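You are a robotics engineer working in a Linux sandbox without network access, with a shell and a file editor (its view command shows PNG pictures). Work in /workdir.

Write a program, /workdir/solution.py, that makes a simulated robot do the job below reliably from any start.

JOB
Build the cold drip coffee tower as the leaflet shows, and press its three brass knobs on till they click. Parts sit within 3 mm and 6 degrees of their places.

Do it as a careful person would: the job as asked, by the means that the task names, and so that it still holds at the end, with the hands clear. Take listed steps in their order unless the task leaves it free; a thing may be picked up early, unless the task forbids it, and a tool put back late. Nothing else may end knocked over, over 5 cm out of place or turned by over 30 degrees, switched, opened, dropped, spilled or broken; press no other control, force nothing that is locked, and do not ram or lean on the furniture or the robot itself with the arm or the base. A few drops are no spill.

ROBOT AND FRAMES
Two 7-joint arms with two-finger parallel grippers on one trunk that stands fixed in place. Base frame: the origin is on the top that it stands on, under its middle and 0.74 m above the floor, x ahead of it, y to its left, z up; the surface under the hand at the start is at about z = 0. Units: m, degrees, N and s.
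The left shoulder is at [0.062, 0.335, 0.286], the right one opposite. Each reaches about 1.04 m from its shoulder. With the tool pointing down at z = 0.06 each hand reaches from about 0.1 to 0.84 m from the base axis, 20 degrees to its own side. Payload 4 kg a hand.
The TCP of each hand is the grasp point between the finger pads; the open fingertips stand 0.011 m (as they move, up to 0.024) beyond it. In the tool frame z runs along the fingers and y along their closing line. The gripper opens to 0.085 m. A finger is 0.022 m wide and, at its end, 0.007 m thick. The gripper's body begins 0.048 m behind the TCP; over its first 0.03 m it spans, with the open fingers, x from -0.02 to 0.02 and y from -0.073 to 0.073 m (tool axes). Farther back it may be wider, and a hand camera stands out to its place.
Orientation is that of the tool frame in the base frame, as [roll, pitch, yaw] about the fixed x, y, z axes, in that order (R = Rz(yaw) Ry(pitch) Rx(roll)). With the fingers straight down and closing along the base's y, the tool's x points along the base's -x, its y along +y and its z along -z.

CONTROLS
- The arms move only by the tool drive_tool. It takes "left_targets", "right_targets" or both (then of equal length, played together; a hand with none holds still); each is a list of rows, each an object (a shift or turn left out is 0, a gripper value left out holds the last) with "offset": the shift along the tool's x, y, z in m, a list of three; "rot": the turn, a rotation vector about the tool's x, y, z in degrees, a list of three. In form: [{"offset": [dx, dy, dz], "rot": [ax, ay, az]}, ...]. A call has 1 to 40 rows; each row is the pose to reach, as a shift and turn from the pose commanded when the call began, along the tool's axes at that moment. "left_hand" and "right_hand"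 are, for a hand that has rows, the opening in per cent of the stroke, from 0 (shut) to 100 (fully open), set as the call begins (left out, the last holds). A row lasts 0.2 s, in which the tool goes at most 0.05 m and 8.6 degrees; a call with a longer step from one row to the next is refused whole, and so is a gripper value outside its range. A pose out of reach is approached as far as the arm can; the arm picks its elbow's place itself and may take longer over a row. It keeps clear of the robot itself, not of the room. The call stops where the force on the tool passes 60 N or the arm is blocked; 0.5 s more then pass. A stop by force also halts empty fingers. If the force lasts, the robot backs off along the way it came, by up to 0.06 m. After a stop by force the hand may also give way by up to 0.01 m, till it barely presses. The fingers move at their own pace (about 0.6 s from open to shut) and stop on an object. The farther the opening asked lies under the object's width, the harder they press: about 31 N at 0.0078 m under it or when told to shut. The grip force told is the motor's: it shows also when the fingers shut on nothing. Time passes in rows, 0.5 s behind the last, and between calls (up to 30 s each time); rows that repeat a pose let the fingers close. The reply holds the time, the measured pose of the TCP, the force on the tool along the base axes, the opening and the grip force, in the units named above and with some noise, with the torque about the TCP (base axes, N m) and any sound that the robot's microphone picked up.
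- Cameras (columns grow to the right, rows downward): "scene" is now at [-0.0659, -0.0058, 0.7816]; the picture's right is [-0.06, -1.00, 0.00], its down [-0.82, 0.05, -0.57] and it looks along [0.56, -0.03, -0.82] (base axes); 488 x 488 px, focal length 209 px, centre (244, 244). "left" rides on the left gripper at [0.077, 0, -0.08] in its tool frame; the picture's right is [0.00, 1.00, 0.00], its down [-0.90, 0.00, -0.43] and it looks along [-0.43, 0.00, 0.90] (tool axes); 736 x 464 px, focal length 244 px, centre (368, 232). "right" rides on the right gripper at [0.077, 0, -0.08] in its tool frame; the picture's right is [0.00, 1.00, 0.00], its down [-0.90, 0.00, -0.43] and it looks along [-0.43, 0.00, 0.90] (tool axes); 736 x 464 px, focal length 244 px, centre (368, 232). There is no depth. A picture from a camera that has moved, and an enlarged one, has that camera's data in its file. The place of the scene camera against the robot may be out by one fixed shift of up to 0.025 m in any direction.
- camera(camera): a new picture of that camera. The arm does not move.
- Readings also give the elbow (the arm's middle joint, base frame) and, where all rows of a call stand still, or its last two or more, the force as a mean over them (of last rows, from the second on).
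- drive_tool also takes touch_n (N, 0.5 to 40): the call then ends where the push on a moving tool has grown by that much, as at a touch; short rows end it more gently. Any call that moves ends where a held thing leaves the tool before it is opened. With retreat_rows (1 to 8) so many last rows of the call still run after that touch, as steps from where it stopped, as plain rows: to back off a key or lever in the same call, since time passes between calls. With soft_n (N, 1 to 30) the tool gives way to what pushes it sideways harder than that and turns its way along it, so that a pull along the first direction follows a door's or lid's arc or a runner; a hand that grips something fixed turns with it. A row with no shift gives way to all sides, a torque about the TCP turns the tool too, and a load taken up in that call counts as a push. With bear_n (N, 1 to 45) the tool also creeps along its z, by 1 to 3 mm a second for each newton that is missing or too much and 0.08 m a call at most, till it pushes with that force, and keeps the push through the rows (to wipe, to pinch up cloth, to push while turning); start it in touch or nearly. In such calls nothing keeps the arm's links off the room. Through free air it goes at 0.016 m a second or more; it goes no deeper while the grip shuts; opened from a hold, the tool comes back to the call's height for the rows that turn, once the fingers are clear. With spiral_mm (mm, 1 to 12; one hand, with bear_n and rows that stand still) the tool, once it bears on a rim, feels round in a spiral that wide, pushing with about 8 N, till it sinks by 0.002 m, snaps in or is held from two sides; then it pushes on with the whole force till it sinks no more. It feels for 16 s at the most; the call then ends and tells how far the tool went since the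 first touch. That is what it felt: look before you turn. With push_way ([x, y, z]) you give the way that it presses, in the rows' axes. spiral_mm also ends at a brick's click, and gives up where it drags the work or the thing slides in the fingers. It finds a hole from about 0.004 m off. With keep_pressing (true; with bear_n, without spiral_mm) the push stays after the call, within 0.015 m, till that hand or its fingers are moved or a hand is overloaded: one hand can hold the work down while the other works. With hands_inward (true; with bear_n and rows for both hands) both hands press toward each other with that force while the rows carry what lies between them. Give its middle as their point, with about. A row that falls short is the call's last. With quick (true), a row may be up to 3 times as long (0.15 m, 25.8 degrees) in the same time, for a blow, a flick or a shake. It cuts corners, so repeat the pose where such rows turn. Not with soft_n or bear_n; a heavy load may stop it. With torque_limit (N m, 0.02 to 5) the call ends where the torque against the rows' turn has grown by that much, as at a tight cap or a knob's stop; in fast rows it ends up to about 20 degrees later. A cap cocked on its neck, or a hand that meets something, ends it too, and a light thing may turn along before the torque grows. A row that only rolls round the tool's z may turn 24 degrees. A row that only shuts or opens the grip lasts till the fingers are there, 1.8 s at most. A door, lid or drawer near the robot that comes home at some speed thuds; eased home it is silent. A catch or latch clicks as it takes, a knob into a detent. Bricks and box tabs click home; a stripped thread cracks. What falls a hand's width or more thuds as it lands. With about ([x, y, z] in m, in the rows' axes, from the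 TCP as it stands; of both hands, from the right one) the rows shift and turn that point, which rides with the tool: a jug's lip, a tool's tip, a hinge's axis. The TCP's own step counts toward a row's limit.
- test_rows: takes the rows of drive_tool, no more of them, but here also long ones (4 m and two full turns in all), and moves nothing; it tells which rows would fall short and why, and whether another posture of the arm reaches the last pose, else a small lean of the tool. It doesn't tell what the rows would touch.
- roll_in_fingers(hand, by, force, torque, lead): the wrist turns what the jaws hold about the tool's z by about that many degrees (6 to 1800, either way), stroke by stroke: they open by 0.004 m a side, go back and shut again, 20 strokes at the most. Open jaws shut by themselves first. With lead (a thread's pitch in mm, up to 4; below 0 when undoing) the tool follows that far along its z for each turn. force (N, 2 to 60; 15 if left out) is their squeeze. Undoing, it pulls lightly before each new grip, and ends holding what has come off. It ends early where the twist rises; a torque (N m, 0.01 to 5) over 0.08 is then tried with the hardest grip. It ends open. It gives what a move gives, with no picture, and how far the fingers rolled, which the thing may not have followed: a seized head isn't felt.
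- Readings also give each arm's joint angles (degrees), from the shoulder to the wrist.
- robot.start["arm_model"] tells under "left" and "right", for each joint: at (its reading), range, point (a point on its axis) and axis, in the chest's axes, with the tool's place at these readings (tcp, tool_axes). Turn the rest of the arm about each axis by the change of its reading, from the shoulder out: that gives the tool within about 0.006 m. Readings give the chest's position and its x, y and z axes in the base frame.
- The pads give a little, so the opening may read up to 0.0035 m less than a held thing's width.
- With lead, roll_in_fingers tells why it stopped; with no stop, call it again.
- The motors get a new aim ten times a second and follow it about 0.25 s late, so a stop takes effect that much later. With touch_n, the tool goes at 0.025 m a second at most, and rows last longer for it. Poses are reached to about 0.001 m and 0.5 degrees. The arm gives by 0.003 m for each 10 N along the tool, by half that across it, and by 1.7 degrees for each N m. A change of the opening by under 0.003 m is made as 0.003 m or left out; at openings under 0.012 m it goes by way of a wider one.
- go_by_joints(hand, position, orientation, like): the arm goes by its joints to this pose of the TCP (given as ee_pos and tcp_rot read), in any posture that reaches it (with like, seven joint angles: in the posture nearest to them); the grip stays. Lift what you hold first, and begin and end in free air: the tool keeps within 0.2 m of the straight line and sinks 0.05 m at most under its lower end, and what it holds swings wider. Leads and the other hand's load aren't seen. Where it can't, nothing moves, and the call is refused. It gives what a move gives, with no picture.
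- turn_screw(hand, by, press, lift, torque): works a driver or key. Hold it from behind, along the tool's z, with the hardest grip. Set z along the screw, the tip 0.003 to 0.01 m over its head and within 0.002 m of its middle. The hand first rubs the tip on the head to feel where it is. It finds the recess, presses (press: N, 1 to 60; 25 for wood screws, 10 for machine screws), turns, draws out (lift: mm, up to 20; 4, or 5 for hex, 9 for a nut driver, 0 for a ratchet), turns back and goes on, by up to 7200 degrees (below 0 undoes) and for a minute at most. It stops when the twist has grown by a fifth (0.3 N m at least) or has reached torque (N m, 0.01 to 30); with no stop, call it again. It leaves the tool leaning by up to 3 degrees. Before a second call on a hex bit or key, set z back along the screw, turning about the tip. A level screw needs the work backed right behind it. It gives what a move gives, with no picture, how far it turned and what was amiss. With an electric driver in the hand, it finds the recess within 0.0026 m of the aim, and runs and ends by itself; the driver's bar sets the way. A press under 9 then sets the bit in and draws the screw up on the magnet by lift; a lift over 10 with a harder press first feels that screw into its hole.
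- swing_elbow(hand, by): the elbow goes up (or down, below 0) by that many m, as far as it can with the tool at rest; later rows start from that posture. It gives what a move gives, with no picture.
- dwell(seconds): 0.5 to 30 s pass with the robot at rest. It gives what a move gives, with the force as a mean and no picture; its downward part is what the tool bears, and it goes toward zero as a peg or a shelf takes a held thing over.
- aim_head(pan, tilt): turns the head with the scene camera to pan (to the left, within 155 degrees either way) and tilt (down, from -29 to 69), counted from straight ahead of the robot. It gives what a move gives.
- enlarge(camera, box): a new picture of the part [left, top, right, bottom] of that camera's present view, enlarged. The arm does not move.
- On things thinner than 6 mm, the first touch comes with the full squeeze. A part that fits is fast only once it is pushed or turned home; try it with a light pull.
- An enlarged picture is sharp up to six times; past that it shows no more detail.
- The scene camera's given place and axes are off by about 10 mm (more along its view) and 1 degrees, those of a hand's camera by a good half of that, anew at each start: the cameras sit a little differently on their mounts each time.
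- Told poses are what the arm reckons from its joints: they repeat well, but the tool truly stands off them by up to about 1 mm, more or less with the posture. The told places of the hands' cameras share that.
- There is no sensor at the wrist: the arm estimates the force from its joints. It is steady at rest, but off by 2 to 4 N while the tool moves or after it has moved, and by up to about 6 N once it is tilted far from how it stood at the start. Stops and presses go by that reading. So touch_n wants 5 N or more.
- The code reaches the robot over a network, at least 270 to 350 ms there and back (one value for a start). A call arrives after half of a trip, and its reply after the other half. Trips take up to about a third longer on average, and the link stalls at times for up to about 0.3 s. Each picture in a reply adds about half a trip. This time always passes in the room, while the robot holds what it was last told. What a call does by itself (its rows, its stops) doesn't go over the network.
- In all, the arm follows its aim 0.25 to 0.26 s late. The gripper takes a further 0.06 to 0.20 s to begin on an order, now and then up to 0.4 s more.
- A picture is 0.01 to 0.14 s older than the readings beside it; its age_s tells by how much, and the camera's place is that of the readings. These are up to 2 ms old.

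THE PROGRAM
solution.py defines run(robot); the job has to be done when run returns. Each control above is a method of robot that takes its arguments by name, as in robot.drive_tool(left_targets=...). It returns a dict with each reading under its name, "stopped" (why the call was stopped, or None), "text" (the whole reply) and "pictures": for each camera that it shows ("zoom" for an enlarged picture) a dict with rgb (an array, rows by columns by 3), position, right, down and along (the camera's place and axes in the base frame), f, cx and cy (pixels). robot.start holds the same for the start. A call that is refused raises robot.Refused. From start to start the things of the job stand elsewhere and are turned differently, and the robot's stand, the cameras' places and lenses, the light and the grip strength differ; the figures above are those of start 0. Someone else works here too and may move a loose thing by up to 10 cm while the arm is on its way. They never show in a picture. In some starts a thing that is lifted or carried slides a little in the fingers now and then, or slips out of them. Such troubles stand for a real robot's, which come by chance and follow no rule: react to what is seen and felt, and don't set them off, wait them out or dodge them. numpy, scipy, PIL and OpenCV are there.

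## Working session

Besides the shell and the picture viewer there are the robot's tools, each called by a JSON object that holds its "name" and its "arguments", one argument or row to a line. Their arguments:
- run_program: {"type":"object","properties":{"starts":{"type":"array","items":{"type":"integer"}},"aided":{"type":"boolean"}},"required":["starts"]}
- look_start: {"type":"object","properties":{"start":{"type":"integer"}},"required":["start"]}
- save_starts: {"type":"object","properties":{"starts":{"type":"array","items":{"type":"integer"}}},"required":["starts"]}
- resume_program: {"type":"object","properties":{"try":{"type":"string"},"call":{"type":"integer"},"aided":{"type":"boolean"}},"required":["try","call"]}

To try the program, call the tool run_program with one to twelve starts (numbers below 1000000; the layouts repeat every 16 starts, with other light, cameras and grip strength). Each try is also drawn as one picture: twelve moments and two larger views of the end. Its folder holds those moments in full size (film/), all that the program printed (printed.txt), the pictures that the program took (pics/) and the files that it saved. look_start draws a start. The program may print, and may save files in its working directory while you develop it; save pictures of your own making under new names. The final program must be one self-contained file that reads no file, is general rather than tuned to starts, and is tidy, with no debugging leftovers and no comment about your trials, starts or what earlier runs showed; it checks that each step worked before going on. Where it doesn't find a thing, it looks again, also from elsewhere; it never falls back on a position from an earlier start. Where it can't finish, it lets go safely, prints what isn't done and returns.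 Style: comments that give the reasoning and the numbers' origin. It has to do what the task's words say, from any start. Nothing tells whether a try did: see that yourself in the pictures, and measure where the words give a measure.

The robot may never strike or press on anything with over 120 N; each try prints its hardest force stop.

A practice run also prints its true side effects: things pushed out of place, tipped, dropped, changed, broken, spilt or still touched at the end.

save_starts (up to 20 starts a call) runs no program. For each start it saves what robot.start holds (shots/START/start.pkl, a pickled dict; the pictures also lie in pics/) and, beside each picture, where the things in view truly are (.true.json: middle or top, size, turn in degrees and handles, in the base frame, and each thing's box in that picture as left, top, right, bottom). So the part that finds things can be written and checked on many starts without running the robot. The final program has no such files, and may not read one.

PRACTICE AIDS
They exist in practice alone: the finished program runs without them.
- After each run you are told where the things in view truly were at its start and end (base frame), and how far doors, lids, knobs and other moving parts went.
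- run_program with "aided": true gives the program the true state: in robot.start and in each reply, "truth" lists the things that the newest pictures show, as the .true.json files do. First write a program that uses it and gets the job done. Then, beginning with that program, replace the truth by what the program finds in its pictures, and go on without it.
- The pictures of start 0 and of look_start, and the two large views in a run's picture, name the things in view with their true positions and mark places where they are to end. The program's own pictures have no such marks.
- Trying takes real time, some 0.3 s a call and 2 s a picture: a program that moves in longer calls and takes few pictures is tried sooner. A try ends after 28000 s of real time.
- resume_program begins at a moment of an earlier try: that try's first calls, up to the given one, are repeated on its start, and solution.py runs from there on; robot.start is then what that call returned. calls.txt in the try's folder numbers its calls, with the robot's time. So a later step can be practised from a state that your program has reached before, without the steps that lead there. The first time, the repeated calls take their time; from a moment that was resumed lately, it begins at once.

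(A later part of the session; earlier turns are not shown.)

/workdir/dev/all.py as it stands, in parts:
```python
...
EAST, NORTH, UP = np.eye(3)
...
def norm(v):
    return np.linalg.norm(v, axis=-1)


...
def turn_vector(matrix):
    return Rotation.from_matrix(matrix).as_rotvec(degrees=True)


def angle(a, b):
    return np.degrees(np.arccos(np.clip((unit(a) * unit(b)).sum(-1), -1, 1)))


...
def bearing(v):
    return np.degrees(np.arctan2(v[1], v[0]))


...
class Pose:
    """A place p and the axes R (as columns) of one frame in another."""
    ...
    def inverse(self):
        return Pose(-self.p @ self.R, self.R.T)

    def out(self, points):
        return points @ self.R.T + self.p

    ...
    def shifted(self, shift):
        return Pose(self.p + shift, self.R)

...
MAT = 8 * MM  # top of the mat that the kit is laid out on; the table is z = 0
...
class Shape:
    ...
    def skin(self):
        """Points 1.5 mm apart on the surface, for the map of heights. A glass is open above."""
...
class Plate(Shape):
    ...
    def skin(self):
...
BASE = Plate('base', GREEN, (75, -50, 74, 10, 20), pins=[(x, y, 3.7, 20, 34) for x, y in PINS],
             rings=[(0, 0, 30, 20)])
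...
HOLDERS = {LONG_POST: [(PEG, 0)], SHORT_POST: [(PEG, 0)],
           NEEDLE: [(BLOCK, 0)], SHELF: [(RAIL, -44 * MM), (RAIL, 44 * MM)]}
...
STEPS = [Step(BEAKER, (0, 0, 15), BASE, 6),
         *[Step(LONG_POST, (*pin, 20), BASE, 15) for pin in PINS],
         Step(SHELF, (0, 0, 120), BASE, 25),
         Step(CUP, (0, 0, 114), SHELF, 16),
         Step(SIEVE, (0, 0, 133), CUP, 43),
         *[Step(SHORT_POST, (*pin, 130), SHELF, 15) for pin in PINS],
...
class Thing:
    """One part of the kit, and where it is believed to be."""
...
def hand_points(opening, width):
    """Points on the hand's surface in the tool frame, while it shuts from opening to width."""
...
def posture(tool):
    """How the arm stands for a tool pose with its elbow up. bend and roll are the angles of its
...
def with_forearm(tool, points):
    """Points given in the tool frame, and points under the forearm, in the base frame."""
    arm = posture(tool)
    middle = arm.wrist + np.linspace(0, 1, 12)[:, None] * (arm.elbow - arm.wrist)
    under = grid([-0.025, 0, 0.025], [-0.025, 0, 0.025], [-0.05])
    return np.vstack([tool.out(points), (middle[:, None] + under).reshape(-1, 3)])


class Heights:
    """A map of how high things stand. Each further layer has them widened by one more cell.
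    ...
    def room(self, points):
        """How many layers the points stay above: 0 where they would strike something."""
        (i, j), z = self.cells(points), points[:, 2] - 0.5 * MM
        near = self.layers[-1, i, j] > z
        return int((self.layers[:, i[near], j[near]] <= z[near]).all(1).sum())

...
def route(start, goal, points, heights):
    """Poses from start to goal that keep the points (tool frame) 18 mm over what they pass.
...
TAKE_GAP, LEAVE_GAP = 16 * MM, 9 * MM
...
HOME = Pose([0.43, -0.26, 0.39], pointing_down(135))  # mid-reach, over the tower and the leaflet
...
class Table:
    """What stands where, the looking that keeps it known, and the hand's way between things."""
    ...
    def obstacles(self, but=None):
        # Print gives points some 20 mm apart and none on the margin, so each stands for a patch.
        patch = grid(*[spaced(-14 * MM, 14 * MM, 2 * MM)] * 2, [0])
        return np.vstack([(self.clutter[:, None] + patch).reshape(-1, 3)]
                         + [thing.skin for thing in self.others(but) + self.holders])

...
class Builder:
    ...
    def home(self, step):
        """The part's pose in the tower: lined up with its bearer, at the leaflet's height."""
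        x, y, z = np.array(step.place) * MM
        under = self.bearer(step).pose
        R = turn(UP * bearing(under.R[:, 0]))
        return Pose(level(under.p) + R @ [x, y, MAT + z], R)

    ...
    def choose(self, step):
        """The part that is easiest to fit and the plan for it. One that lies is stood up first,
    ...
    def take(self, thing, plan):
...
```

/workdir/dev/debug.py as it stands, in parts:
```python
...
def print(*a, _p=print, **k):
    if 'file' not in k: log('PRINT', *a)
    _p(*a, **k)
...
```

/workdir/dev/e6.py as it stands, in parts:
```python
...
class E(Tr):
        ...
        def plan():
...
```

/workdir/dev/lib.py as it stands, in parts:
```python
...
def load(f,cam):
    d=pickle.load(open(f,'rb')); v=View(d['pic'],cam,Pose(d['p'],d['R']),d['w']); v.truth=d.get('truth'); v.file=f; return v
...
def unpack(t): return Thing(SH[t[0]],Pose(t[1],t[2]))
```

```bash
cd /workdir/dev; export OMP_NUM_THREADS=1; cat > t8.py <<'E'
from lib import *
import time
def builder(d):
    B=Builder.__new__(Builder); T=B.table=Table(None); T.tower=[Thing(BASE,Pose(*d['base']))]; T.loose=[unpack(t) for t in d['loose']]; T.bare=d['bare']
    T.holders=[Thing(shape, Pose([*thing.pose.out(EAST * x)[:2], MAT], thing.pose.R)) for thing in T.loose for shape, x in HOLDERS.get(thing.shape, ())]
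    return B,T
def check(path,start):
    st=max(norm(b.p-a.p) for a,b in zip([start]+path,path)); an=max(norm(turn_vector(a.R.T@b.R)) for a,b in zip([start]+path,path))
    P=[posture(p) for p in path]
    return f"n{len(path)} step {st*1e3:.0f} {an:.1f} str {max(p.stretch for p in P):.3f} bend {min(p.bend for p in P):.0f}-{max(p.bend for p in P):.0f} roll {max(abs(p.roll) for p in P):.0f} zmax {max(p.p[2] for p in path):.2f}"
if __name__=='__main__':
  for s in sys.argv[1:]:
    B,T=builder(pickle.load(open(f'state_{s}.pkl','rb'))); pose=HOME; print('start',s)
    for step in STEPS:
        t0=time.time(); thing,plan,entry,final=B.choose(step); t1=time.time()-t0
        leave=plan.goal@plan.hold.pose.inverse(); w=plan.hold.width
        H=Heights(T.obstacles(thing),thing.skin); r1=H.room(with_forearm(plan.take,hand_points(w+TAKE_GAP,w))); r2=Heights(T.obstacles(thing)).room(with_forearm(leave,hand_points(w+LEAVE_GAP,w)))
        over=plan.take.shifted(UP*.08); t0=time.time()
        a=check(route(pose,over,hand_points(.04,0),Heights(T.obstacles())),pose); t2=time.time()-t0
        T.loose.remove(thing); pts=np.vstack([hand_points(round(w,2),0),plan.hold.pose.out(thing.shape.skin[::3])])
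        pose=leave.shifted(UP*(entry+.02)); b=check(route(plan.take,pose,pts,Heights(T.obstacles())),plan.take)
        print(f"{step.shape.name:10s} {t1:.1f}s {t2:.1f}s c{plan.cost:5.2f} h{plan.hold.cost:.1f} {final*1} t{thing.tilt:2.0f} tilt {angle(plan.take.axis,-UP):2.0f}/{angle(leave.axis,-UP):2.0f} head {bearing(-plan.take.R[:,0])%360:3.0f}/{bearing(-leave.R[:,0])%360:3.0f} room {r1:2d}/{r2:2d} | {a} | {b}")
        T.tower.append(Thing(step.shape,B.home(step)))
E
python t8.py 1 30 16
```

```text
start 1
beaker     0.5s 0.1s c 0.07 h0.0 1 t 0 tilt  0/ 0 head 210/215 room 11/11 | n15 step 38 6.8 str 0.644 bend 66-90 roll 57 zmax 0.39 | n10 step 32 1.0 str 0.632 bend 50-67 roll 4 zmax 0.13
long post  1.7s 0.0s c 1.54 h0.0 1 t 0 tilt  0/ 0 head 180/225 room 11/ 4 | n11 step 41 5.8 str 0.516 bend 52-55 roll 16 zmax 0.18 | n14 step 36 6.4 str 0.502 bend 45-62 roll 16 zmax 0.22
long post  0.4s 0.1s c 0.87 h0.0 1 t 0 tilt  0/ 0 head 170/135 room 11/ 5 | n14 step 34 6.1 str 0.536 bend 55-61 roll 15 zmax 0.20 | n23 step 40 3.2 str 0.563 bend 52-73 roll 90 zmax 0.26
long post  0.6s 0.1s c 1.58 h0.0 1 t 0 tilt  0/ 0 head 190/145 room 11/ 4 | n14 step 35 6.1 str 0.535 bend 57-62 roll 90 zmax 0.20 | n14 step 39 6.4 str 0.553 bend 48-67 roll 69 zmax 0.22
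shelf      0.4s 0.1s c 2.92 h2.0 1 t 0 tilt  0/ 0 head 135/135 room 11/ 5 | n14 step 42 1.1 str 0.622 bend 57-65 roll 69 zmax 0.20 | n16 step 40 0.0 str 0.614 bend 56-62 roll 84 zmax 0.20
cup        0.3s 0.1s c 0.05 h0.0 1 t 0 tilt  0/ 0 head 200/215 room 11/11 | n14 step 31 6.5 str 0.547 bend 56-62 roll 84 zmax 0.20 | n14 step 39 2.5 str 0.562 bend 49-69 roll 4 zmax 0.23
sieve      3.4s 0.0s c 6.07 h4.4 1 t 1 tilt 10/10 head 210/215 room 11/11 | n12 step 40 1.4 str 0.663 bend 62-69 roll 5 zmax 0.23 | n14 step 40 0.6 str 0.659 bend 58-66 roll 5 zmax 0.27
short post 0.6s 0.1s c 0.05 h0.0 1 t 0 tilt  0/ 0 head 270/215 room 11/11 | n14 step 39 5.6 str 0.522 bend 48-61 roll 15 zmax 0.27 | n18 step 40 6.1 str 0.537 bend 45-73 roll 15 zmax 0.28
short post 0.4s 0.1s c 0.07 h0.0 1 t 0 tilt  0/ 0 head 280/225 room 11/10 | n15 step 34 6.5 str 0.539 bend 52-74 roll 31 zmax 0.29 | n16 step 36 6.9 str 0.576 bend 42-77 roll 31 zmax 0.28
short post 0.2s 0.1s c 0.05 h0.0 1 t 0 tilt  0/ 0 head 240/225 room 11/10 | n11 step 41 3.0 str 0.578 bend 50-77 roll 1 zmax 0.29 | n19 step 39 1.9 str 0.604 bend 41-86 roll 11 zmax 0.34
shelf      0.1s 0.1s c 2.97 h2.0 1 t 1 tilt  1/ 0 head 315/315 room 11/ 5 | n18 step 40 6.9 str 0.586 bend 56-78 roll 58 zmax 0.29 | n18 step 41 0.1 str 0.568 bend 50-75 roll 96 zmax 0.29
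knob       1.5s 0.1s c 1.61 h0.0 1 t 1 tilt  1/ 0 head 270/215 room 10/ 4 | n14 step 39 6.4 str 0.565 bend 52-76 roll 96 zmax 0.29 | n18 step 37 6.9 str 0.560 bend 44-76 roll 28 zmax 0.29
knob       0.9s 0.0s c 1.61 h0.0 1 t 1 tilt  1/ 0 head 230/175 room  5/ 5 | n15 step 39 2.5 str 0.594 bend 55-78 roll 6 zmax 0.29 | n18 step 29 6.9 str 0.593 bend 48-79 roll 50 zmax 0.29
knob       0.6s 0.1s c 2.99 h1.4 1 t 0 tilt  0/ 0 head 270/185 room  5/ 5 | n23 step 25 6.8 str 0.582 bend 46-78 roll 50 zmax 0.29 | n25 step 29 6.5 str 0.592 bend 38-79 roll 36 zmax 0.30
bowl       0.3s 0.1s c 0.04 h0.0 1 t 0 tilt  0/ 0 head 230/215 room 11/11 | n14 step 39 6.4 str 0.645 bend 67-84 roll 28 zmax 0.29 | n18 step 38 2.5 str 0.660 bend 59-92 roll 4 zmax 0.33
needle     5.4s 0.1s c 6.55 h3.5 1 t 0 tilt  0/ 0 head 240/215 room 11/ 3 | n13 step 38 5.0 str 0.604 bend 59-85 roll 5 zmax 0.33 | n19 step 38 5.0 str 0.642 bend 51-97 roll 5 zmax 0.39
lid        0.4s 0.1s c 0.05 h0.0 1 t 0 tilt  0/ 0 head 220/215 room 11/11 | n14 step 39 1.0 str 0.698 bend 70-95 roll 4 zmax 0.34 | n18 step 39 1.0 str 0.705 bend 63-98 roll 4 zmax 0.35
start 30
beaker     0.2s 0.1s c 0.06 h0.0 1 t 0 tilt  0/ 0 head 200/205 room 11/11 | n14 step 37 6.5 str 0.659 bend 71-90 roll 57 zmax 0.39 | n10 step 36 0.8 str 0.645 bend 48-67 roll 1 zmax 0.13
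long post  1.7s 0.1s c 1.55 h0.0 1 t 0 tilt  0/ 0 head 170/225 room 11/ 4 | n14 step 41 3.9 str 0.570 bend 50-64 roll 3 zmax 0.18 | n20 step 40 6.1 str 0.596 bend 50-74 roll 21 zmax 0.24
long post  1.1s 0.1s c 1.61 h0.0 1 t 0 tilt  0/ 0 head 170/135 room 11/ 4 | n13 step 26 6.9 str 0.495 bend 53-57 roll 21 zmax 0.20 | n17 step 39 4.4 str 0.527 bend 47-70 roll 77 zmax 0.26
long post  0.2s 0.1s c 0.83 h0.0 1 t 0 tilt  0/ 0 head 180/145 room 11/ 5 | n14 step 35 5.0 str 0.531 bend 56-60 roll 77 zmax 0.20 | n14 step 39 5.0 str 0.537 bend 51-65 roll 56 zmax 0.22
shelf      0.2s 0.1s c 2.88 h2.0 1 t 0 tilt  0/ 0 head 135/135 room 11/ 5 | n14 step 42 1.1 str 0.656 bend 58-71 roll 56 zmax 0.20 | n16 step 40 0.0 str 0.648 bend 56-66 roll 69 zmax 0.20
cup        0.2s 0.1s c 0.04 h0.0 1 t 0 tilt  0/ 0 head 190/205 room 11/11 | n12 step 37 6.9 str 0.618 bend 57-67 roll 69 zmax 0.20 | n13 step 41 2.5 str 0.623 bend 60-71 roll 1 zmax 0.23
sieve      3.5s 0.1s c 4.20 h3.0 1 t14 tilt 14/ 0 head 140/205 room 11/11 | n16 step 37 5.6 str 0.522 bend 43-65 roll 7 zmax 0.23 | n17 step 37 5.6 str 0.546 bend 36-73 roll 7 zmax 0.27
short post 0.6s 0.1s c 0.08 h0.0 1 t 0 tilt  0/ 0 head 270/205 room 11/11 | n14 step 39 6.5 str 0.546 bend 48-73 roll 25 zmax 0.27 | n19 step 38 6.5 str 0.516 bend 37-72 roll 25 zmax 0.28
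short post 0.4s 0.1s c 0.12 h0.0 1 t 0 tilt  0/ 0 head 180/215 room 11/ 9 | n11 step 38 4.2 str 0.518 bend 47-73 roll 47 zmax 0.29 | n13 step 37 5.8 str 0.543 bend 35-74 roll 47 zmax 0.28
short post 0.2s 0.0s c 0.09 h0.0 1 t 0 tilt  0/ 0 head 240/165 room 11/11 | n12 step 39 3.6 str 0.545 bend 47-74 roll 5 zmax 0.29 | n19 step 37 6.8 str 0.589 bend 36-85 roll 36 zmax 0.34
shelf      0.1s 0.1s c 2.96 h2.0 1 t 0 tilt  0/ 0 head 315/315 room 11/ 5 | n27 step 32 6.8 str 0.571 bend 45-77 roll 65 zmax 0.29 | n18 step 41 0.0 str 0.523 bend 39-73 roll 111 zmax 0.29
knob       0.6s 0.1s c 0.85 h0.0 1 t 1 tilt  1/ 0 head 240/225 room 11/ 5 | n15 step 34 6.8 str 0.523 bend 44-73 roll 111 zmax 0.29 | n17 step 41 1.9 str 0.521 bend 35-74 roll 21 zmax 0.29
knob       0.4s 0.1s c 0.91 h0.0 1 t 1 tilt  1/ 0 head 240/255 room 11/ 5 | n14 step 42 2.1 str 0.522 bend 41-74 roll 21 zmax 0.29 | n15 step 41 2.5 str 0.549 bend 31-75 roll 43 zmax 0.29
knob       0.2s 0.1s c 0.96 h0.0 1 t 0 tilt  0/ 0 head 320/255 room 11/ 5 | n19 step 29 6.5 str 0.549 bend 36-76 roll 104 zmax 0.29 | n22 step 32 6.5 str 0.574 bend 25-78 roll 104 zmax 0.30
bowl       0.2s 0.1s c 0.04 h0.0 1 t 0 tilt  0/ 0 head 230/205 room 11/11 | n13 step 41 4.2 str 0.585 bend 58-79 roll 54 zmax 0.29 | n17 step 40 5.0 str 0.603 bend 50-85 roll 7 zmax 0.33
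needle     5.7s 0.1s c 6.55 h3.5 1 t 0 tilt  0/ 0 head 220/205 room 11/ 3 | n13 step 38 3.0 str 0.581 bend 54-83 roll 3 zmax 0.33 | n19 step 38 3.0 str 0.620 bend 45-94 roll 3 zmax 0.39
lid        0.2s 0.1s c 0.12 h0.0 1 t 1 tilt  1/ 0 head 240/205 room 11/11 | n14 step 40 3.5 str 0.612 bend 64-85 roll 2 zmax 0.34 | n18 step 40 3.5 str 0.616 bend 57-87 roll 2 zmax 0.35
start 16
beaker     0.2s 0.1s c 1.07 h0.0 1 t12 tilt 12/ 0 head 169/205 room 11/11 | n13 step 26 5.3 str 0.559 bend 34-90 roll 57 zmax 0.39 | n11 step 31 5.3 str 0.529 bend 24-54 roll 7 zmax 0.13
long post  1.9s 0.1s c 1.55 h0.0 1 t 0 tilt  0/ 0 head 170/225 room 11/ 4 | n13 step 40 4.4 str 0.564 bend 55-64 roll 11 zmax 0.18 | n19 step 37 6.9 str 0.589 bend 54-74 roll 19 zmax 0.24
long post  1.3s 0.1s c 1.60 h0.0 1 t 0 tilt  0/ 0 head 180/135 room 11/ 4 | n14 step 34 5.0 str 0.600 bend 57-68 roll 19 zmax 0.20 | n19 step 40 4.1 str 0.586 bend 57-74 roll 78 zmax 0.26
long post  0.2s 0.1s c 0.84 h0.0 1 t 0 tilt  0/ 0 head 190/145 room 11/ 5 | n13 step 33 6.9 str 0.544 bend 59-63 roll 78 zmax 0.20 | n16 step 34 6.4 str 0.579 bend 51-70 roll 58 zmax 0.22
shelf      0.3s 0.1s c 2.90 h2.0 1 t 0 tilt  0/ 0 head 135/135 room 11/ 5 | n14 step 42 1.1 str 0.688 bend 63-78 roll 58 zmax 0.20 | n15 step 40 0.0 str 0.679 bend 60-71 roll 71 zmax 0.20
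cup        0.2s 0.1s c 0.03 h0.0 1 t 0 tilt  0/ 0 head 190/205 room 11/11 | n12 step 33 6.9 str 0.562 bend 59-63 roll 71 zmax 0.20 | n14 step 38 2.5 str 0.578 bend 52-70 roll 3 zmax 0.23
sieve      3.0s 0.1s c 4.76 h0.0 1 t 1 tilt  9/10 head 110/255 room 11/ 3 | n19 step 28 6.4 str 0.688 bend 69-80 roll 91 zmax 0.23 | n28 step 27 6.1 str 0.675 bend 68-90 roll 90 zmax 0.27
short post 0.7s 0.1s c 0.07 h0.0 1 t 0 tilt  0/ 0 head 270/205 room 11/11 | n13 step 41 2.0 str 0.617 bend 51-86 roll 42 zmax 0.27 | n19 step 38 6.5 str 0.555 bend 41-75 roll 28 zmax 0.28
short post 0.5s 0.1s c 0.11 h0.0 1 t 0 tilt  0/ 0 head 280/225 room 11/10 | n16 step 33 6.8 str 0.557 bend 50-75 roll 45 zmax 0.29 | n16 step 36 6.9 str 0.585 bend 40-77 roll 45 zmax 0.28
short post 0.2s 0.1s c 0.08 h0.0 1 t 0 tilt  0/ 0 head 230/225 room 11/10 | n11 step 41 1.0 str 0.587 bend 50-78 roll 12 zmax 0.29 | n19 step 39 0.6 str 0.627 bend 40-88 roll 22 zmax 0.34
shelf      0.2s 0.1s c 2.95 h2.0 1 t 0 tilt  0/ 0 head 315/315 room 11/ 5 | n18 step 40 6.9 str 0.611 bend 52-81 roll 67 zmax 0.29 | n18 step 41 0.0 str 0.562 bend 44-76 roll 109 zmax 0.29
knob       1.7s 0.1s c 0.90 h0.0 1 t 1 tilt  1/ 0 head 220/225 room 11/ 5 | n18 step 32 6.8 str 0.562 bend 45-76 roll 109 zmax 0.29 | n17 step 40 0.6 str 0.560 bend 36-76 roll 20 zmax 0.29
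knob       1.7s 0.1s c 1.67 h0.0 1 t 1 tilt  1/ 0 head 270/215 room 11/ 4 | n16 step 33 6.4 str 0.561 bend 41-77 roll 51 zmax 0.29 | n20 step 30 6.1 str 0.590 bend 30-79 roll 51 zmax 0.29
knob       1.2s 0.1s c 3.75 h1.4 1 t 0 tilt  0/ 0 head 230/265 room  4/ 5 | n12 step 42 3.8 str 0.594 bend 53-80 roll 3 zmax 0.29 | n19 step 41 5.0 str 0.615 bend 45-82 roll 62 zmax 0.30
bowl       0.2s 0.1s c 0.04 h0.0 1 t 0 tilt  0/ 0 head 220/205 room 11/11 | n13 step 39 6.4 str 0.633 bend 66-84 roll 62 zmax 0.29 | n18 step 38 2.5 str 0.656 bend 58-92 roll 4 zmax 0.33
needle     6.2s 0.1s c 6.54 h3.5 1 t 0 tilt  0/ 0 head 220/205 room 11/ 3 | n13 step 38 3.0 str 0.620 bend 58-87 roll 4 zmax 0.33 | n19 step 38 3.0 str 0.657 bend 50-98 roll 4 zmax 0.39
lid        0.3s 0.1s c 0.14 h0.0 1 t 1 tilt  1/ 0 head 230/205 room 11/11 | n14 step 39 2.8 str 0.668 bend 71-90 roll 4 zmax 0.34 | n18 step 39 2.8 str 0.672 bend 64-93 roll 4 zmax 0.35
```

```bash
cd /workdir && ls -la . src dev && cat build.sh && cat src/10_geometry.py src/20_kit.py src/30_hand.py
```

```text
.:
total 124
drwxr-xr-x  8 agent agent  4096 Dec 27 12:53 .
drwxr-xr-x 22 root  root   4096 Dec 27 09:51 ..
-rwxr-xr-x  1 agent agent   347 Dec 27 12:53 build.sh
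drwxr-xr-x  2 agent agent  4096 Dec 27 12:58 dev
drwxr-xr-x  2 agent agent  4096 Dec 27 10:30 pics
drwxr-xr-x 29 agent agent  4096 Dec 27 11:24 runs
drwxr-xr-x 18 agent agent  4096 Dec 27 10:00 shots
-rw-r--r--  1 agent agent 78020 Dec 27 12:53 solution.py
drwxr-xr-x  2 agent agent  4096 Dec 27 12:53 src
drwxr-xr-x  3 agent agent  4096 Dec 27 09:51 start0
-rw-r--r--  1 agent agent   702 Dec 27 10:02 tab.py

dev:
total 404
drwxr-xr-x 2 agent agent  4096 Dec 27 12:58 .
drwxr-xr-x 8 agent agent  4096 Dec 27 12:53 ..
-rw-r--r-- 1 agent agent   602 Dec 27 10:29 H.pkl
-rw-r--r-- 1 agent agent 72987 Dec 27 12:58 all.py
-rw-r--r-- 1 agent agent  6166 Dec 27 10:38 base.py
-rw-r--r-- 1 agent agent  1806 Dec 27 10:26 cal0.py
-rw-r--r-- 1 agent agent  1513 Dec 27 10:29 cal1.py
-rw-r--r-- 1 agent agent  5033 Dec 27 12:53 debug.py
-rw-r--r-- 1 agent agent  4363 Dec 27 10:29 dims.py
-rw-r--r-- 1 agent agent  1320 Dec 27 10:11 e1.py
-rw-r--r-- 1 agent agent  2038 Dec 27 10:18 e2.py
-rw-r--r-- 1 agent agent  1139 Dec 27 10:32 e3.py
-rw-r--r-- 1 agent agent  1930 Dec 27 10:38 e4.py
-rw-r--r-- 1 agent agent  8613 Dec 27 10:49 e5.py
-rw-r--r-- 1 agent agent  9913 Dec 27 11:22 e6.py
-rw-r--r-- 1 agent agent  2987 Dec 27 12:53 lib.py
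-rw-r--r-- 1 agent agent  1082 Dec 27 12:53 mk_states.py
-rw-r--r-- 1 agent agent   336 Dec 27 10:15 mont.py
-rw-r--r-- 1 agent agent   530 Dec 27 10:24 pk.py
-rwxr-xr-x 1 agent agent   391 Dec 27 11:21 sl.sh
-rw-r--r-- 1 agent agent 12883 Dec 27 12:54 state_1.pkl
-rw-r--r-- 1 agent agent 13987 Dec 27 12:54 state_10.pkl
-rw-r--r-- 1 agent agent 14107 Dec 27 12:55 state_11.pkl
-rw-r--r-- 1 agent agent 13651 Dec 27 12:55 state_15.pkl
-rw-r--r-- 1 agent agent 13363 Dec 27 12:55 state_16.pkl
-rw-r--r-- 1 agent agent 14227 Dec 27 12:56 state_22.pkl
-rw-r--r-- 1 agent agent 13243 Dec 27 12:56 state_3.pkl
-rw-r--r-- 1 agent agent 13387 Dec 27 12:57 state_30.pkl
-rw-r--r-- 1 agent agent 13291 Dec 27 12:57 state_4.pkl
-rw-r--r-- 1 agent agent 13579 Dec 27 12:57 state_5.pkl
-rw-r--r-- 1 agent agent 13771 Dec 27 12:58 state_7.pkl
-rw-r--r-- 1 agent agent 12187 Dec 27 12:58 state_8.pkl
-rw-r--r-- 1 agent agent   534 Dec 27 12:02 t1.py
-rw-r--r-- 1 agent agent  1136 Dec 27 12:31 t2.py
-rw-r--r-- 1 agent agent   584 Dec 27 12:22 t3.py
-rw-r--r-- 1 agent agent  2752 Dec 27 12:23 t4.py
-rw-r--r-- 1 agent agent  1652 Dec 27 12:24 t5.py
-rw-r--r-- 1 agent agent   607 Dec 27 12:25 t6.py
-rw-r--r-- 1 agent agent   557 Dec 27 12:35 t7.py
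-rw-r--r-- 1 agent agent  2033 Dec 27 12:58 t8.py
-rw-r--r-- 1 agent agent  4120 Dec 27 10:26 v0.py

src:
total 104
drwxr-xr-x 2 agent agent  4096 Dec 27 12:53 .
drwxr-xr-x 8 agent agent  4096 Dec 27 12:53 ..
-rw-r--r-- 1 agent agent  2827 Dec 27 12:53 10_geometry.py
-rw-r--r-- 1 agent agent 12533 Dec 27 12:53 20_kit.py
-rw-r--r-- 1 agent agent  2663 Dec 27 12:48 30_hand.py
-rw-r--r-- 1 agent agent 12623 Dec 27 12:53 40_vision.py
-rw-r--r-- 1 agent agent  5678 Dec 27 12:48 45_search.py
-rw-r--r-- 1 agent agent  9516 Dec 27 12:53 50_planning.py
-rw-r--r-- 1 agent agent  5089 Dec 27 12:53 60_arm.py
-rw-r--r-- 1 agent agent  8867 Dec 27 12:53 70_table.py
-rw-r--r-- 1 agent agent 13191 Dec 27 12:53 80_job.py
#!/bin/bash
# build.sh            -> final solution.py ; build.sh dbg [extra files] -> with logging
cd /workdir; cat src/[0-9]*.py > solution.py
if [ "$1" = dbg ]; then shift; cat dev/debug.py "$@" >> solution.py; fi
python -c "import ast;ast.parse(open('solution.py').read())"; wc -l solution.py; awk 'length>100{print FILENAME": "FNR}' src/*.py
"""Builds the cold drip coffee tower with the right arm and the camera on its hand.

Every part is known by its shape and colour alone. It is found by laying its edges over the
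pictures, looked at again just before the grip, measured in the hand above its place, lowered
till it touches, and checked in a picture once it is let go. A part that has been moved or has
slipped out of the fingers is searched for and taken again.

Lengths are in metres and angles in degrees unless a comment says otherwise.
"""
import re
from collections import namedtuple
from contextlib import suppress
from functools import cached_property, lru_cache
from itertools import product

import cv2
import numpy as np
from scipy.spatial import cKDTree
from scipy.spatial.transform import Rotation

MM = 0.001
EAST, NORTH, UP = np.eye(3)


# ------------------------------------------------------------------------------------ geometry

def norm(v):
    return np.linalg.norm(v, axis=-1)


def unit(v):
    return v / (norm(v)[..., None] + 1e-12)


def turn(vector):
    """The rotation matrix of a rotation vector in degrees."""
    return Rotation.from_rotvec(vector, degrees=True).as_matrix()


def turn_vector(matrix):
    return Rotation.from_matrix(matrix).as_rotvec(degrees=True)


def angle(a, b):
    return np.degrees(np.arccos(np.clip((unit(a) * unit(b)).sum(-1), -1, 1)))


def swing(a, b):
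    """The shortest rotation that takes direction a to direction b."""
    axis = np.cross(a, b)
    if norm(axis) < 1e-9:
        axis = np.cross(a, np.eye(3)[np.argmin(np.abs(a))])
    return turn(unit(axis) * angle(a, b))


def bearing(v):
    return np.degrees(np.arctan2(v[1], v[0]))


def towards(degrees):
    """The level direction of a bearing."""
    return turn(UP * degrees)[:, 0]


def level(v):
    return v * [1, 1, 0]


def wrap(degrees):
    return (degrees + 180) % 360 - 180


def spaced(low, high, step):
    return np.linspace(low, high, int(np.ceil((high - low) / step - 1e-6)) + 1)


def grid(*axes):
    return np.stack(np.meshgrid(*axes, indexing='ij'), -1).reshape(-1, len(axes))


class Pose:
    """A place p and the axes R (as columns) of one frame in another."""

    def __init__(self, p, R=np.eye(3)):
        self.p = np.array(p, float)
        self.R = R

    def __matmul__(self, other):
        return Pose(self.out(other.p), self.R @ other.R)

    @property
    def axis(self):
        return self.R[:, 2]

    def inverse(self):
        return Pose(-self.p @ self.R, self.R.T)

    def out(self, points):
        return points @ self.R.T + self.p

    def into(self, points):
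        return (points - self.p) @ self.R

    def shifted(self, shift):
        return Pose(self.p + shift, self.R)

    def turned(self, rotation, pivot):
        return Pose(pivot + rotation @ (self.p - pivot), rotation @ self.R)


# ------------------------------------------------------------------------------------- the kit

MAT = 8 * MM  # top of the mat that the kit is laid out on; the table is z = 0

# Colours against the white of the mat, as ranges of green/red, blue/red and brightness. The
# ranges span each material's look from shadow to highlight.
BRASS = (0.60, 0.92), (0.00, 0.42), (0.20, 1.60)
WOOD = (0.62, 0.84), (0.30, 0.60), (0.40, 1.30)
AMBER = (0.35, 0.85), (0.00, 0.75), (0.20, 1.00)
BROWN = (0.55, 0.85), (0.35, 0.75), (0.12, 0.65)
BLUE = (1.08, 2.50), (1.15, 4.00), (0.25, 1.30)
GREEN = (1.15, 1.80), (1.05, 1.60), (0.12, 0.60)
RED = (0.10, 0.62), (0.10, 0.65), (0.15, 1.30)
BLACK = (0.70, 1.40), (0.70, 1.60), (0.00, 0.35)
STEEL = (0.82, 1.15), (0.65, 1.20), (0.15, 1.60)
CLEAR = (0.92, 1.40), (0.65, 1.40), (0.20, 1.20)
WHITE = (0.95, 1.06), (0.90, 1.12), (0.70, 1.30)


def circle(x, y, r, z, step):
    count = max(16, int(2 * np.pi * r / step))
    a = (np.arange(count) + 0.5) * 2 * np.pi / count
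    cos, sin, zero = np.cos(a), np.sin(a), np.zeros(count)
    return np.c_[x + r * cos, y + r * sin, z + zero], np.c_[-sin, cos, zero]


def segment(a, b, step):
    a, b = np.array(a), np.array(b)
    count = max(3, int(norm(b - a) / step))
    share = (np.arange(count)[:, None] + 0.5) / count
    return a + share * (b - a), np.tile(unit(b - a), (count, 1))


def joined(curves):
    return tuple(np.vstack([np.zeros((0, 3))] + [curve[i] for curve in curves]) for i in (0, 1))


def between_heights(points, rays, z0, z1):
    """The stretch of each ray (0 at the point, 1 at the eye) that lies between two heights."""
    rise = rays[:, 2:] + 1e-12
    a, b = (z0 - points[:, 2:]) / rise, (z1 - points[:, 2:]) / rise
    return np.maximum(np.minimum(a, b), 0), np.minimum(np.maximum(a, b), 1)


class Shape:
    """A round part, in its own frame: origin at the foot, z up its axis. Sizes are in mm.

    drums are (radius, bottom, top); rings are further edges, as (radius, height). A glass also
    shows the rings in inner, and the far half of those in floor. key is the drum that has the
    part's colour. grips are where the fingers can hold it: (width, bottom, top, best height).
    fallen lists the tilts at which the part comes to rest after a fall. Edges under the height
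    sunk are left out, as the part may stand that deep in a holder.
    """
    round = True
    grip_y = 0
    STEP = 4 * MM  # spacing of the points along an edge
    SKIN = 0.3 * MM  # so deep a ray must cut into the bulk to count as blocked

    def __init__(self, name, colour, drums, rings=(), inner=(), floor=(), key=0, grips=(),
                 fallen=(90,), sunk=-1):
        self.name, self.colour, self.glass = name, colour, bool(inner)
        self.grips = np.array(grips) * MM
        self.fallen, self.sunk = fallen, sunk * MM
        self.drums = np.array([(0, 0, *drum) for drum in drums]) * MM
        rings = list(rings) + [(r, z) for r, *ends in drums for z in ends]
        self.rims, self.inner, self.floor = (
            joined([circle(0, 0, r * MM, z * MM, self.STEP) for r, z in some])
            for some in (rings, inner, floor))
        self.height = max(z for _, z in rings) * MM
        self.radius = self.drums[:, 2].max()
        self.middle = UP * self.height / 2
        # Points well inside the key drum show its colour from whichever side it is seen.
        r, z0, z1 = self.drums[key, 2:]
        self.patch = circle(0, 0, 0.55 * r, 0, 1)[0][::2]
        self.patch[:, 2] = z0 + (z1 - z0) * np.tile([0.25, 0.6, 0.4, 0.75], 2)

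    def edges(self, eye):
        """Points on the edges that can be seen from the eye, and the edges' directions."""
        curves = [self.rims]
        for x, y, r, z0, z1 in self.drums:
            away = np.hypot(eye[0] - x, eye[1] - y)
            if z1 - z0 > 6 * MM and away > 2 * r:
                for side in (-1, 1):
                    a = np.arctan2(eye[1] - y, eye[0] - x) + side * np.arccos(r / away)
                    u, v = x + r * np.cos(a), y + r * np.sin(a)
                    curves.append(segment([u, v, z0], [u, v, z1], self.STEP))
        points, directions = joined(curves)
        seen = ~self.hides(points, eye) & (points[:, 2] > self.sunk)
        far = self.floor[0] @ level(eye) < 0
        return joined([(points[seen], directions[seen]), self.inner,
                       (self.floor[0][far], self.floor[1][far])])

    def hides(self, points, eye):
        """Which of the points the part's bulk hides from the eye (all in the part's frame)."""
        rays = eye - points
        x, y, r, z0, z1 = self.drums.T
        first, last = between_heights(points, rays, z0 + self.SKIN, z1 - self.SKIN)
        u, v, du, dv = points[:, :1] - x, points[:, 1:2] - y, rays[:, :1], rays[:, 1:2]
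        nearest = np.clip(-(u * du + v * dv) / (du * du + dv * dv + 1e-12), first, last)
        inside = np.hypot(u + nearest * du, v + nearest * dv) < r - self.SKIN
        return (inside & (last > first)).any(1)

    @cached_property
    def skin(self):
        """Points 1.5 mm apart on the surface, for the map of heights. A glass is open above."""
        step, curves = 1.5 * MM, [self.rims]
        for x, y, r, z0, z1 in self.drums:
            curves += [circle(x, y, r, z, step) for z in spaced(z0, z1, step)]
            for z in [z0] if self.glass else [z0, z1]:
                curves += [circle(x, y, inner, z, step) for inner in spaced(0, r, step)]
        return joined(curves)[0]


class Plate(Shape):
    """A slab with round corners, sizes in mm. Its origin lies under the tower's axis, x runs
    along its long side and y towards the third post. holes are (x, y, radius), pins are drums
    (x, y, radius, bottom, top) and rings are (x, y, radius, height)."""
    round = glass = False
    grip_y = 39.5 * MM  # a shelf is held by the bridge between its big hole and its back edge
    sunk = -MM
    inner = floor = joined([])

    def __init__(self, name, colour, size, holes=(), pins=(), rings=(), grips=()):
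        self.name, self.colour = name, colour
        self.grips = np.array(grips) * MM
        self.half, self.front, self.back, self.corner, self.thick = np.array(size) * MM
        self.holes = np.reshape(holes, (-1, 3)) * MM
        self.drums = np.reshape(pins, (-1, 5)) * MM
        curves = [circle(*np.array(ring) * MM, self.STEP) for ring in rings]
        curves += [circle(x, y, r, z, self.STEP) for x, y, r, _, z in self.drums]
        # A hole has a 1 mm chamfer at its top.
        curves += [circle(x, y, r + wider, z, self.STEP) for x, y, r in self.holes
                   for wider, z in ((0, 0), (0, self.thick - MM), (MM, self.thick))]
        self.rims = joined(curves + self.outline(0) + self.outline(self.thick))
        self.height = max([self.thick, *self.drums[:, 4]])
        self.middle = np.array([0, (self.front + self.back) / 2, self.height / 2])
        self.radius = (self.back - self.front) / 2
        self.patch = grid(np.array([-0.7, -0.5, 0.5, 0.7]) * self.half,
                          [0.6 * self.front, 0.6 * self.back], [self.thick])

    def outline(self, z):
        w, y0, y1, c = self.half, self.front, self.back, self.corner
        points, directions = circle(0, 0, c, z, self.STEP)
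        points[:, 0] += np.sign(points[:, 0]) * (w - c)
        points[:, 1] += np.where(points[:, 1] > 0, y1 - c, y0 + c)
        return ([(points, directions)]
                + [segment([c - w, y, z], [w - c, y, z], self.STEP) for y in (y0, y1)]
                + [segment([x, y0 + c, z], [x, y1 - c, z], self.STEP) for x in (-w, w)])

    def covers(self, x, y, inset):
        c = self.corner
        out_x = np.maximum(np.abs(x) - self.half + c, 0)
        out_y = np.maximum(np.maximum(y - self.back, self.front - y) + c, 0)
        solid = np.hypot(out_x, out_y) < c - inset
        for u, v, r in self.holes:
            solid &= np.hypot(x - u, y - v) > r + inset
        return solid

    def hides(self, points, eye):
        rays = eye - points
        first, last = between_heights(points, rays, self.SKIN, self.thick - MM)
        along = first + (last - first) * np.array([0, 0.15, 0.5, 1])
        solid = self.covers(points[:, :1] + along * rays[:, :1],
                            points[:, 1:2] + along * rays[:, 1:2], self.SKIN)
        return (solid & (last > first)).any(1) | Shape.hides(self, points, eye)

    @cached_property
    def skin(self):
        step = 1.5 * MM
        points = grid(spaced(-self.half, self.half, step), spaced(self.front, self.back, step),
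                      [0, self.thick])
        pins = [circle(x, y, inner, z, step)[0] for x, y, r, _, z in self.drums
                for inner in spaced(0, r, step)]
        return np.vstack([points[self.covers(points[:, 0], points[:, 1], 0)], *pins])


# The kit's sizes in mm, measured in close pictures.
PINS = (0, 46), (48, -4), (-48, -4)
BASE = Plate('base', GREEN, (75, -50, 74, 10, 20), pins=[(x, y, 3.7, 20, 34) for x, y in PINS],
             rings=[(0, 0, 30, 20)])
SHELF = Plate('shelf', WOOD, (62, -36, 60, 8, 10), [(0, 0, 22)] + [(x, y, 4.5) for x, y in PINS],
              grips=[(41, 0, 10, 5)])
SHELF_HOLE = Shape('hole', WOOD, [(56, 9, 10)], inner=[(22, 9), (23, 10)], sunk=11)
BEAKER = Shape('beaker', CLEAR, [(28, 0, 84)], inner=[(25.5, 84), (28, 22), (28, 42), (28, 62)],
               grips=[(56, 0, 84, 60)], fallen=(90, 180))
LONG_POST = Shape('long post', STEEL, [(8, 0, 100), (4, 100, 123.5)], [(2.7, 125)],
                  grips=[(16, 0, 100, 78)])
SHORT_POST = Shape('short post', BLACK, [(8, 0, 84), (4, 84, 104.5)], [(2.7, 106)],
                   grips=[(16, 0, 84, 66)])
CUP = Shape('cup', AMBER, [(20, 0, 16), (27, 16, 62)], inner=[(24.5, 62)],
            floor=[(18.5, 19), (24.5, 19)], key=1, grips=[(54, 16, 62, 45)], fallen=(90, 180))
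SIEVE = Shape('sieve', BLACK, [(22.5, 0, 2.5), (3, 2.5, 44), (7, 44, 57.5)], key=2,
              grips=[(14, 44, 57.5, 49)], fallen=(106,))
KNOB = Shape('knob', BRASS, [(9, 0, 16)], [(6, 19)], grips=[(18, 0, 16, 13.5)], fallen=(90, 180))
BOWL = Shape('bowl', BLUE, [(20, 0, 16), (29, 16, 76)], inner=[(26.5, 76), (7.5, 20)],
             floor=[(18, 19), (26.5, 19)], key=1, grips=[(58, 16, 76, 56)], fallen=(90, 180))
NEEDLE = Shape('needle', RED, [(3, 0, 57), (7, 57, 69.5)], key=1, grips=[(14, 57, 69.5, 67)],
               fallen=(86,), sunk=21)
LID = Shape('lid', BROWN, [(25.5, 0, 7), (29, 7, 11), (8, 11, 26.5)], [(6.5, 28)], key=1,
            grips=[(16, 11, 26.5, 24), (58, 7, 11, 9)], fallen=(143, 180))

# What parts are laid out on, with its shift along the part's x. These holders stay on the mat,
# in the hand's way, when their part is gone.
PEG = Shape('peg', STEEL, [(4, 0, 15)])
BLOCK = Shape('block', WOOD, [(16, 0, 23)])
RAIL = Plate('rail', STEEL, (5, -25, 49, 1, 14))
HOLDERS = {LONG_POST: [(PEG, 0)], SHORT_POST: [(PEG, 0)],
           NEEDLE: [(BLOCK, 0)], SHELF: [(RAIL, -44 * MM), (RAIL, 44 * MM)]}

# The leaflet's steps. place is the part's foot, in mm from the base's foot under the recess; on
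# is what it lines up with, and entry is how many mm it travels over or into what takes it.
Step = namedtuple('Step', 'shape place on entry')
STEPS = [Step(BEAKER, (0, 0, 15), BASE, 6),
         *[Step(LONG_POST, (*pin, 20), BASE, 15) for pin in PINS],
         Step(SHELF, (0, 0, 120), BASE, 25),
         Step(CUP, (0, 0, 114), SHELF, 16),
         Step(SIEVE, (0, 0, 133), CUP, 43),
         *[Step(SHORT_POST, (*pin, 130), SHELF, 15) for pin in PINS],
         Step(SHELF, (0, 0, 214), SHELF, 22),
         *[Step(KNOB, (*pin, 224), SHELF, 12) for pin in PINS],
         Step(BOWL, (0, 0, 208), SHELF, 16),
         Step(NEEDLE, (0, 0, 212), BOWL, 16),
         Step(LID, (0, 0, 277), BOWL, 7)]


class Thing:
    """One part of the kit, and where it is believed to be."""

    def __init__(self, shape, pose):
        self.shape, self.pose = shape, pose
        self.failed = []  # the tool axes of grips that did not work

    @property
    def middle(self):
        return self.pose.out(self.shape.middle)

    @property
    def tilt(self):
        return angle(self.pose.axis, UP)

    @property
    def skin(self):
        return self.pose.out(self.shape.skin)

    def hides(self, points, eye):
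        if self.shape.glass:
            return np.zeros(len(points), bool)
        return self.shape.hides(self.pose.into(points), self.pose.into(eye))


    def contains(self, points):
        points = self.pose.into(points)
        return self.shape.hides(points, points + UP * 0.1 * MM)

# ------------------------------------------------------------------------------------ the hand

STROKE = 0.085
PAD = 11 * MM  # half the width of a finger

# The rest of the hand in mm of the tool frame, from pictures of it, with 3 mm added all round.
HAND_BOXES = [((-23, -45, -107), (23, 45, -47)),  # palm
              ((60, -16, -121), (102, 16, -75)),  # camera
              ((34, -16, -131), (71, 16, -102)),  # its strut
              ((-59, -19, -125), (-31, 19, -82)),  # plug
              ((34, -49, -173), (82, 49, -140))]  # the wrist's own camera
HAND_DRUMS = [(41, -260, -101), (53, -360, -257)]  # flange and wrist, as (radius, from, to)


def tip_reach(opening):
    """How far the fingertips stand beyond the TCP: they swing on 57 mm links, from the stated
    11 mm when open to 24 mm when nearly shut."""
    return np.sqrt(0.057 ** 2 - (opening / 2 - 0.005) ** 2) - 0.032


def finger_boxes(opening):
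    """Pads, their backs, and the links of both fingers, as boxes (low corner, high corner) in
    the tool frame. Sizes from the gripper's data and from pictures of the hand."""
    y, tip = opening / 2, tip_reach(opening)
    one = [(PAD, y, y + 0.007, tip - 0.038, tip),
           (0.007, y, y + 0.013, tip - 0.038, tip - 0.014),
           (0.014, y, y + 0.020, tip - 0.060, tip - 0.036),
           (0.014, y, min(y + 0.038, 0.073), -0.090, tip - 0.043),
           (0.020, min(y, 0.020), max(y + 0.012, 0.030), -0.090, tip - 0.058)]
    return np.array([[[-x, min(s * y0, s * y1), z0], [x, max(s * y0, s * y1), z1]]
                     for x, y0, y1, z0, z1 in one for s in (-1, 1)])


def boxes_hide(boxes, points, eye):
    rays = (eye - points)[:, None] + 1e-12
    a, b = (boxes[:, 0] - points[:, None]) / rays, (boxes[:, 1] - points[:, None]) / rays
    first, last = np.minimum(a, b).max(2), np.maximum(a, b).min(2)
    return (np.minimum(last, 1) > np.maximum(first, 0.005)).any(1)



@lru_cache(maxsize=None)
def hand_points(opening, width):
    """Points on the hand's surface in the tool frame, while it shuts from opening to width."""
    def faces(low, high, step):
        points = grid(*[spaced(a, b, step) for a, b in zip(low, high)])
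        return points[(np.isclose(points, low) | np.isclose(points, high)).any(1)]

    longer = UP * (tip_reach(width) - tip_reach(opening))
    points = [faces(low, high + longer, 3 * MM) for low, high in finger_boxes(opening)]
    points += [faces(low, high, 6 * MM) for low, high in np.array(HAND_BOXES) * MM]
    points += [circle(0, 0, r, z, 6 * MM)[0] for r, z0, z1 in np.array(HAND_DRUMS) * MM
               for z in spaced(z0, z1, 6 * MM)]
    return np.vstack(points)
```

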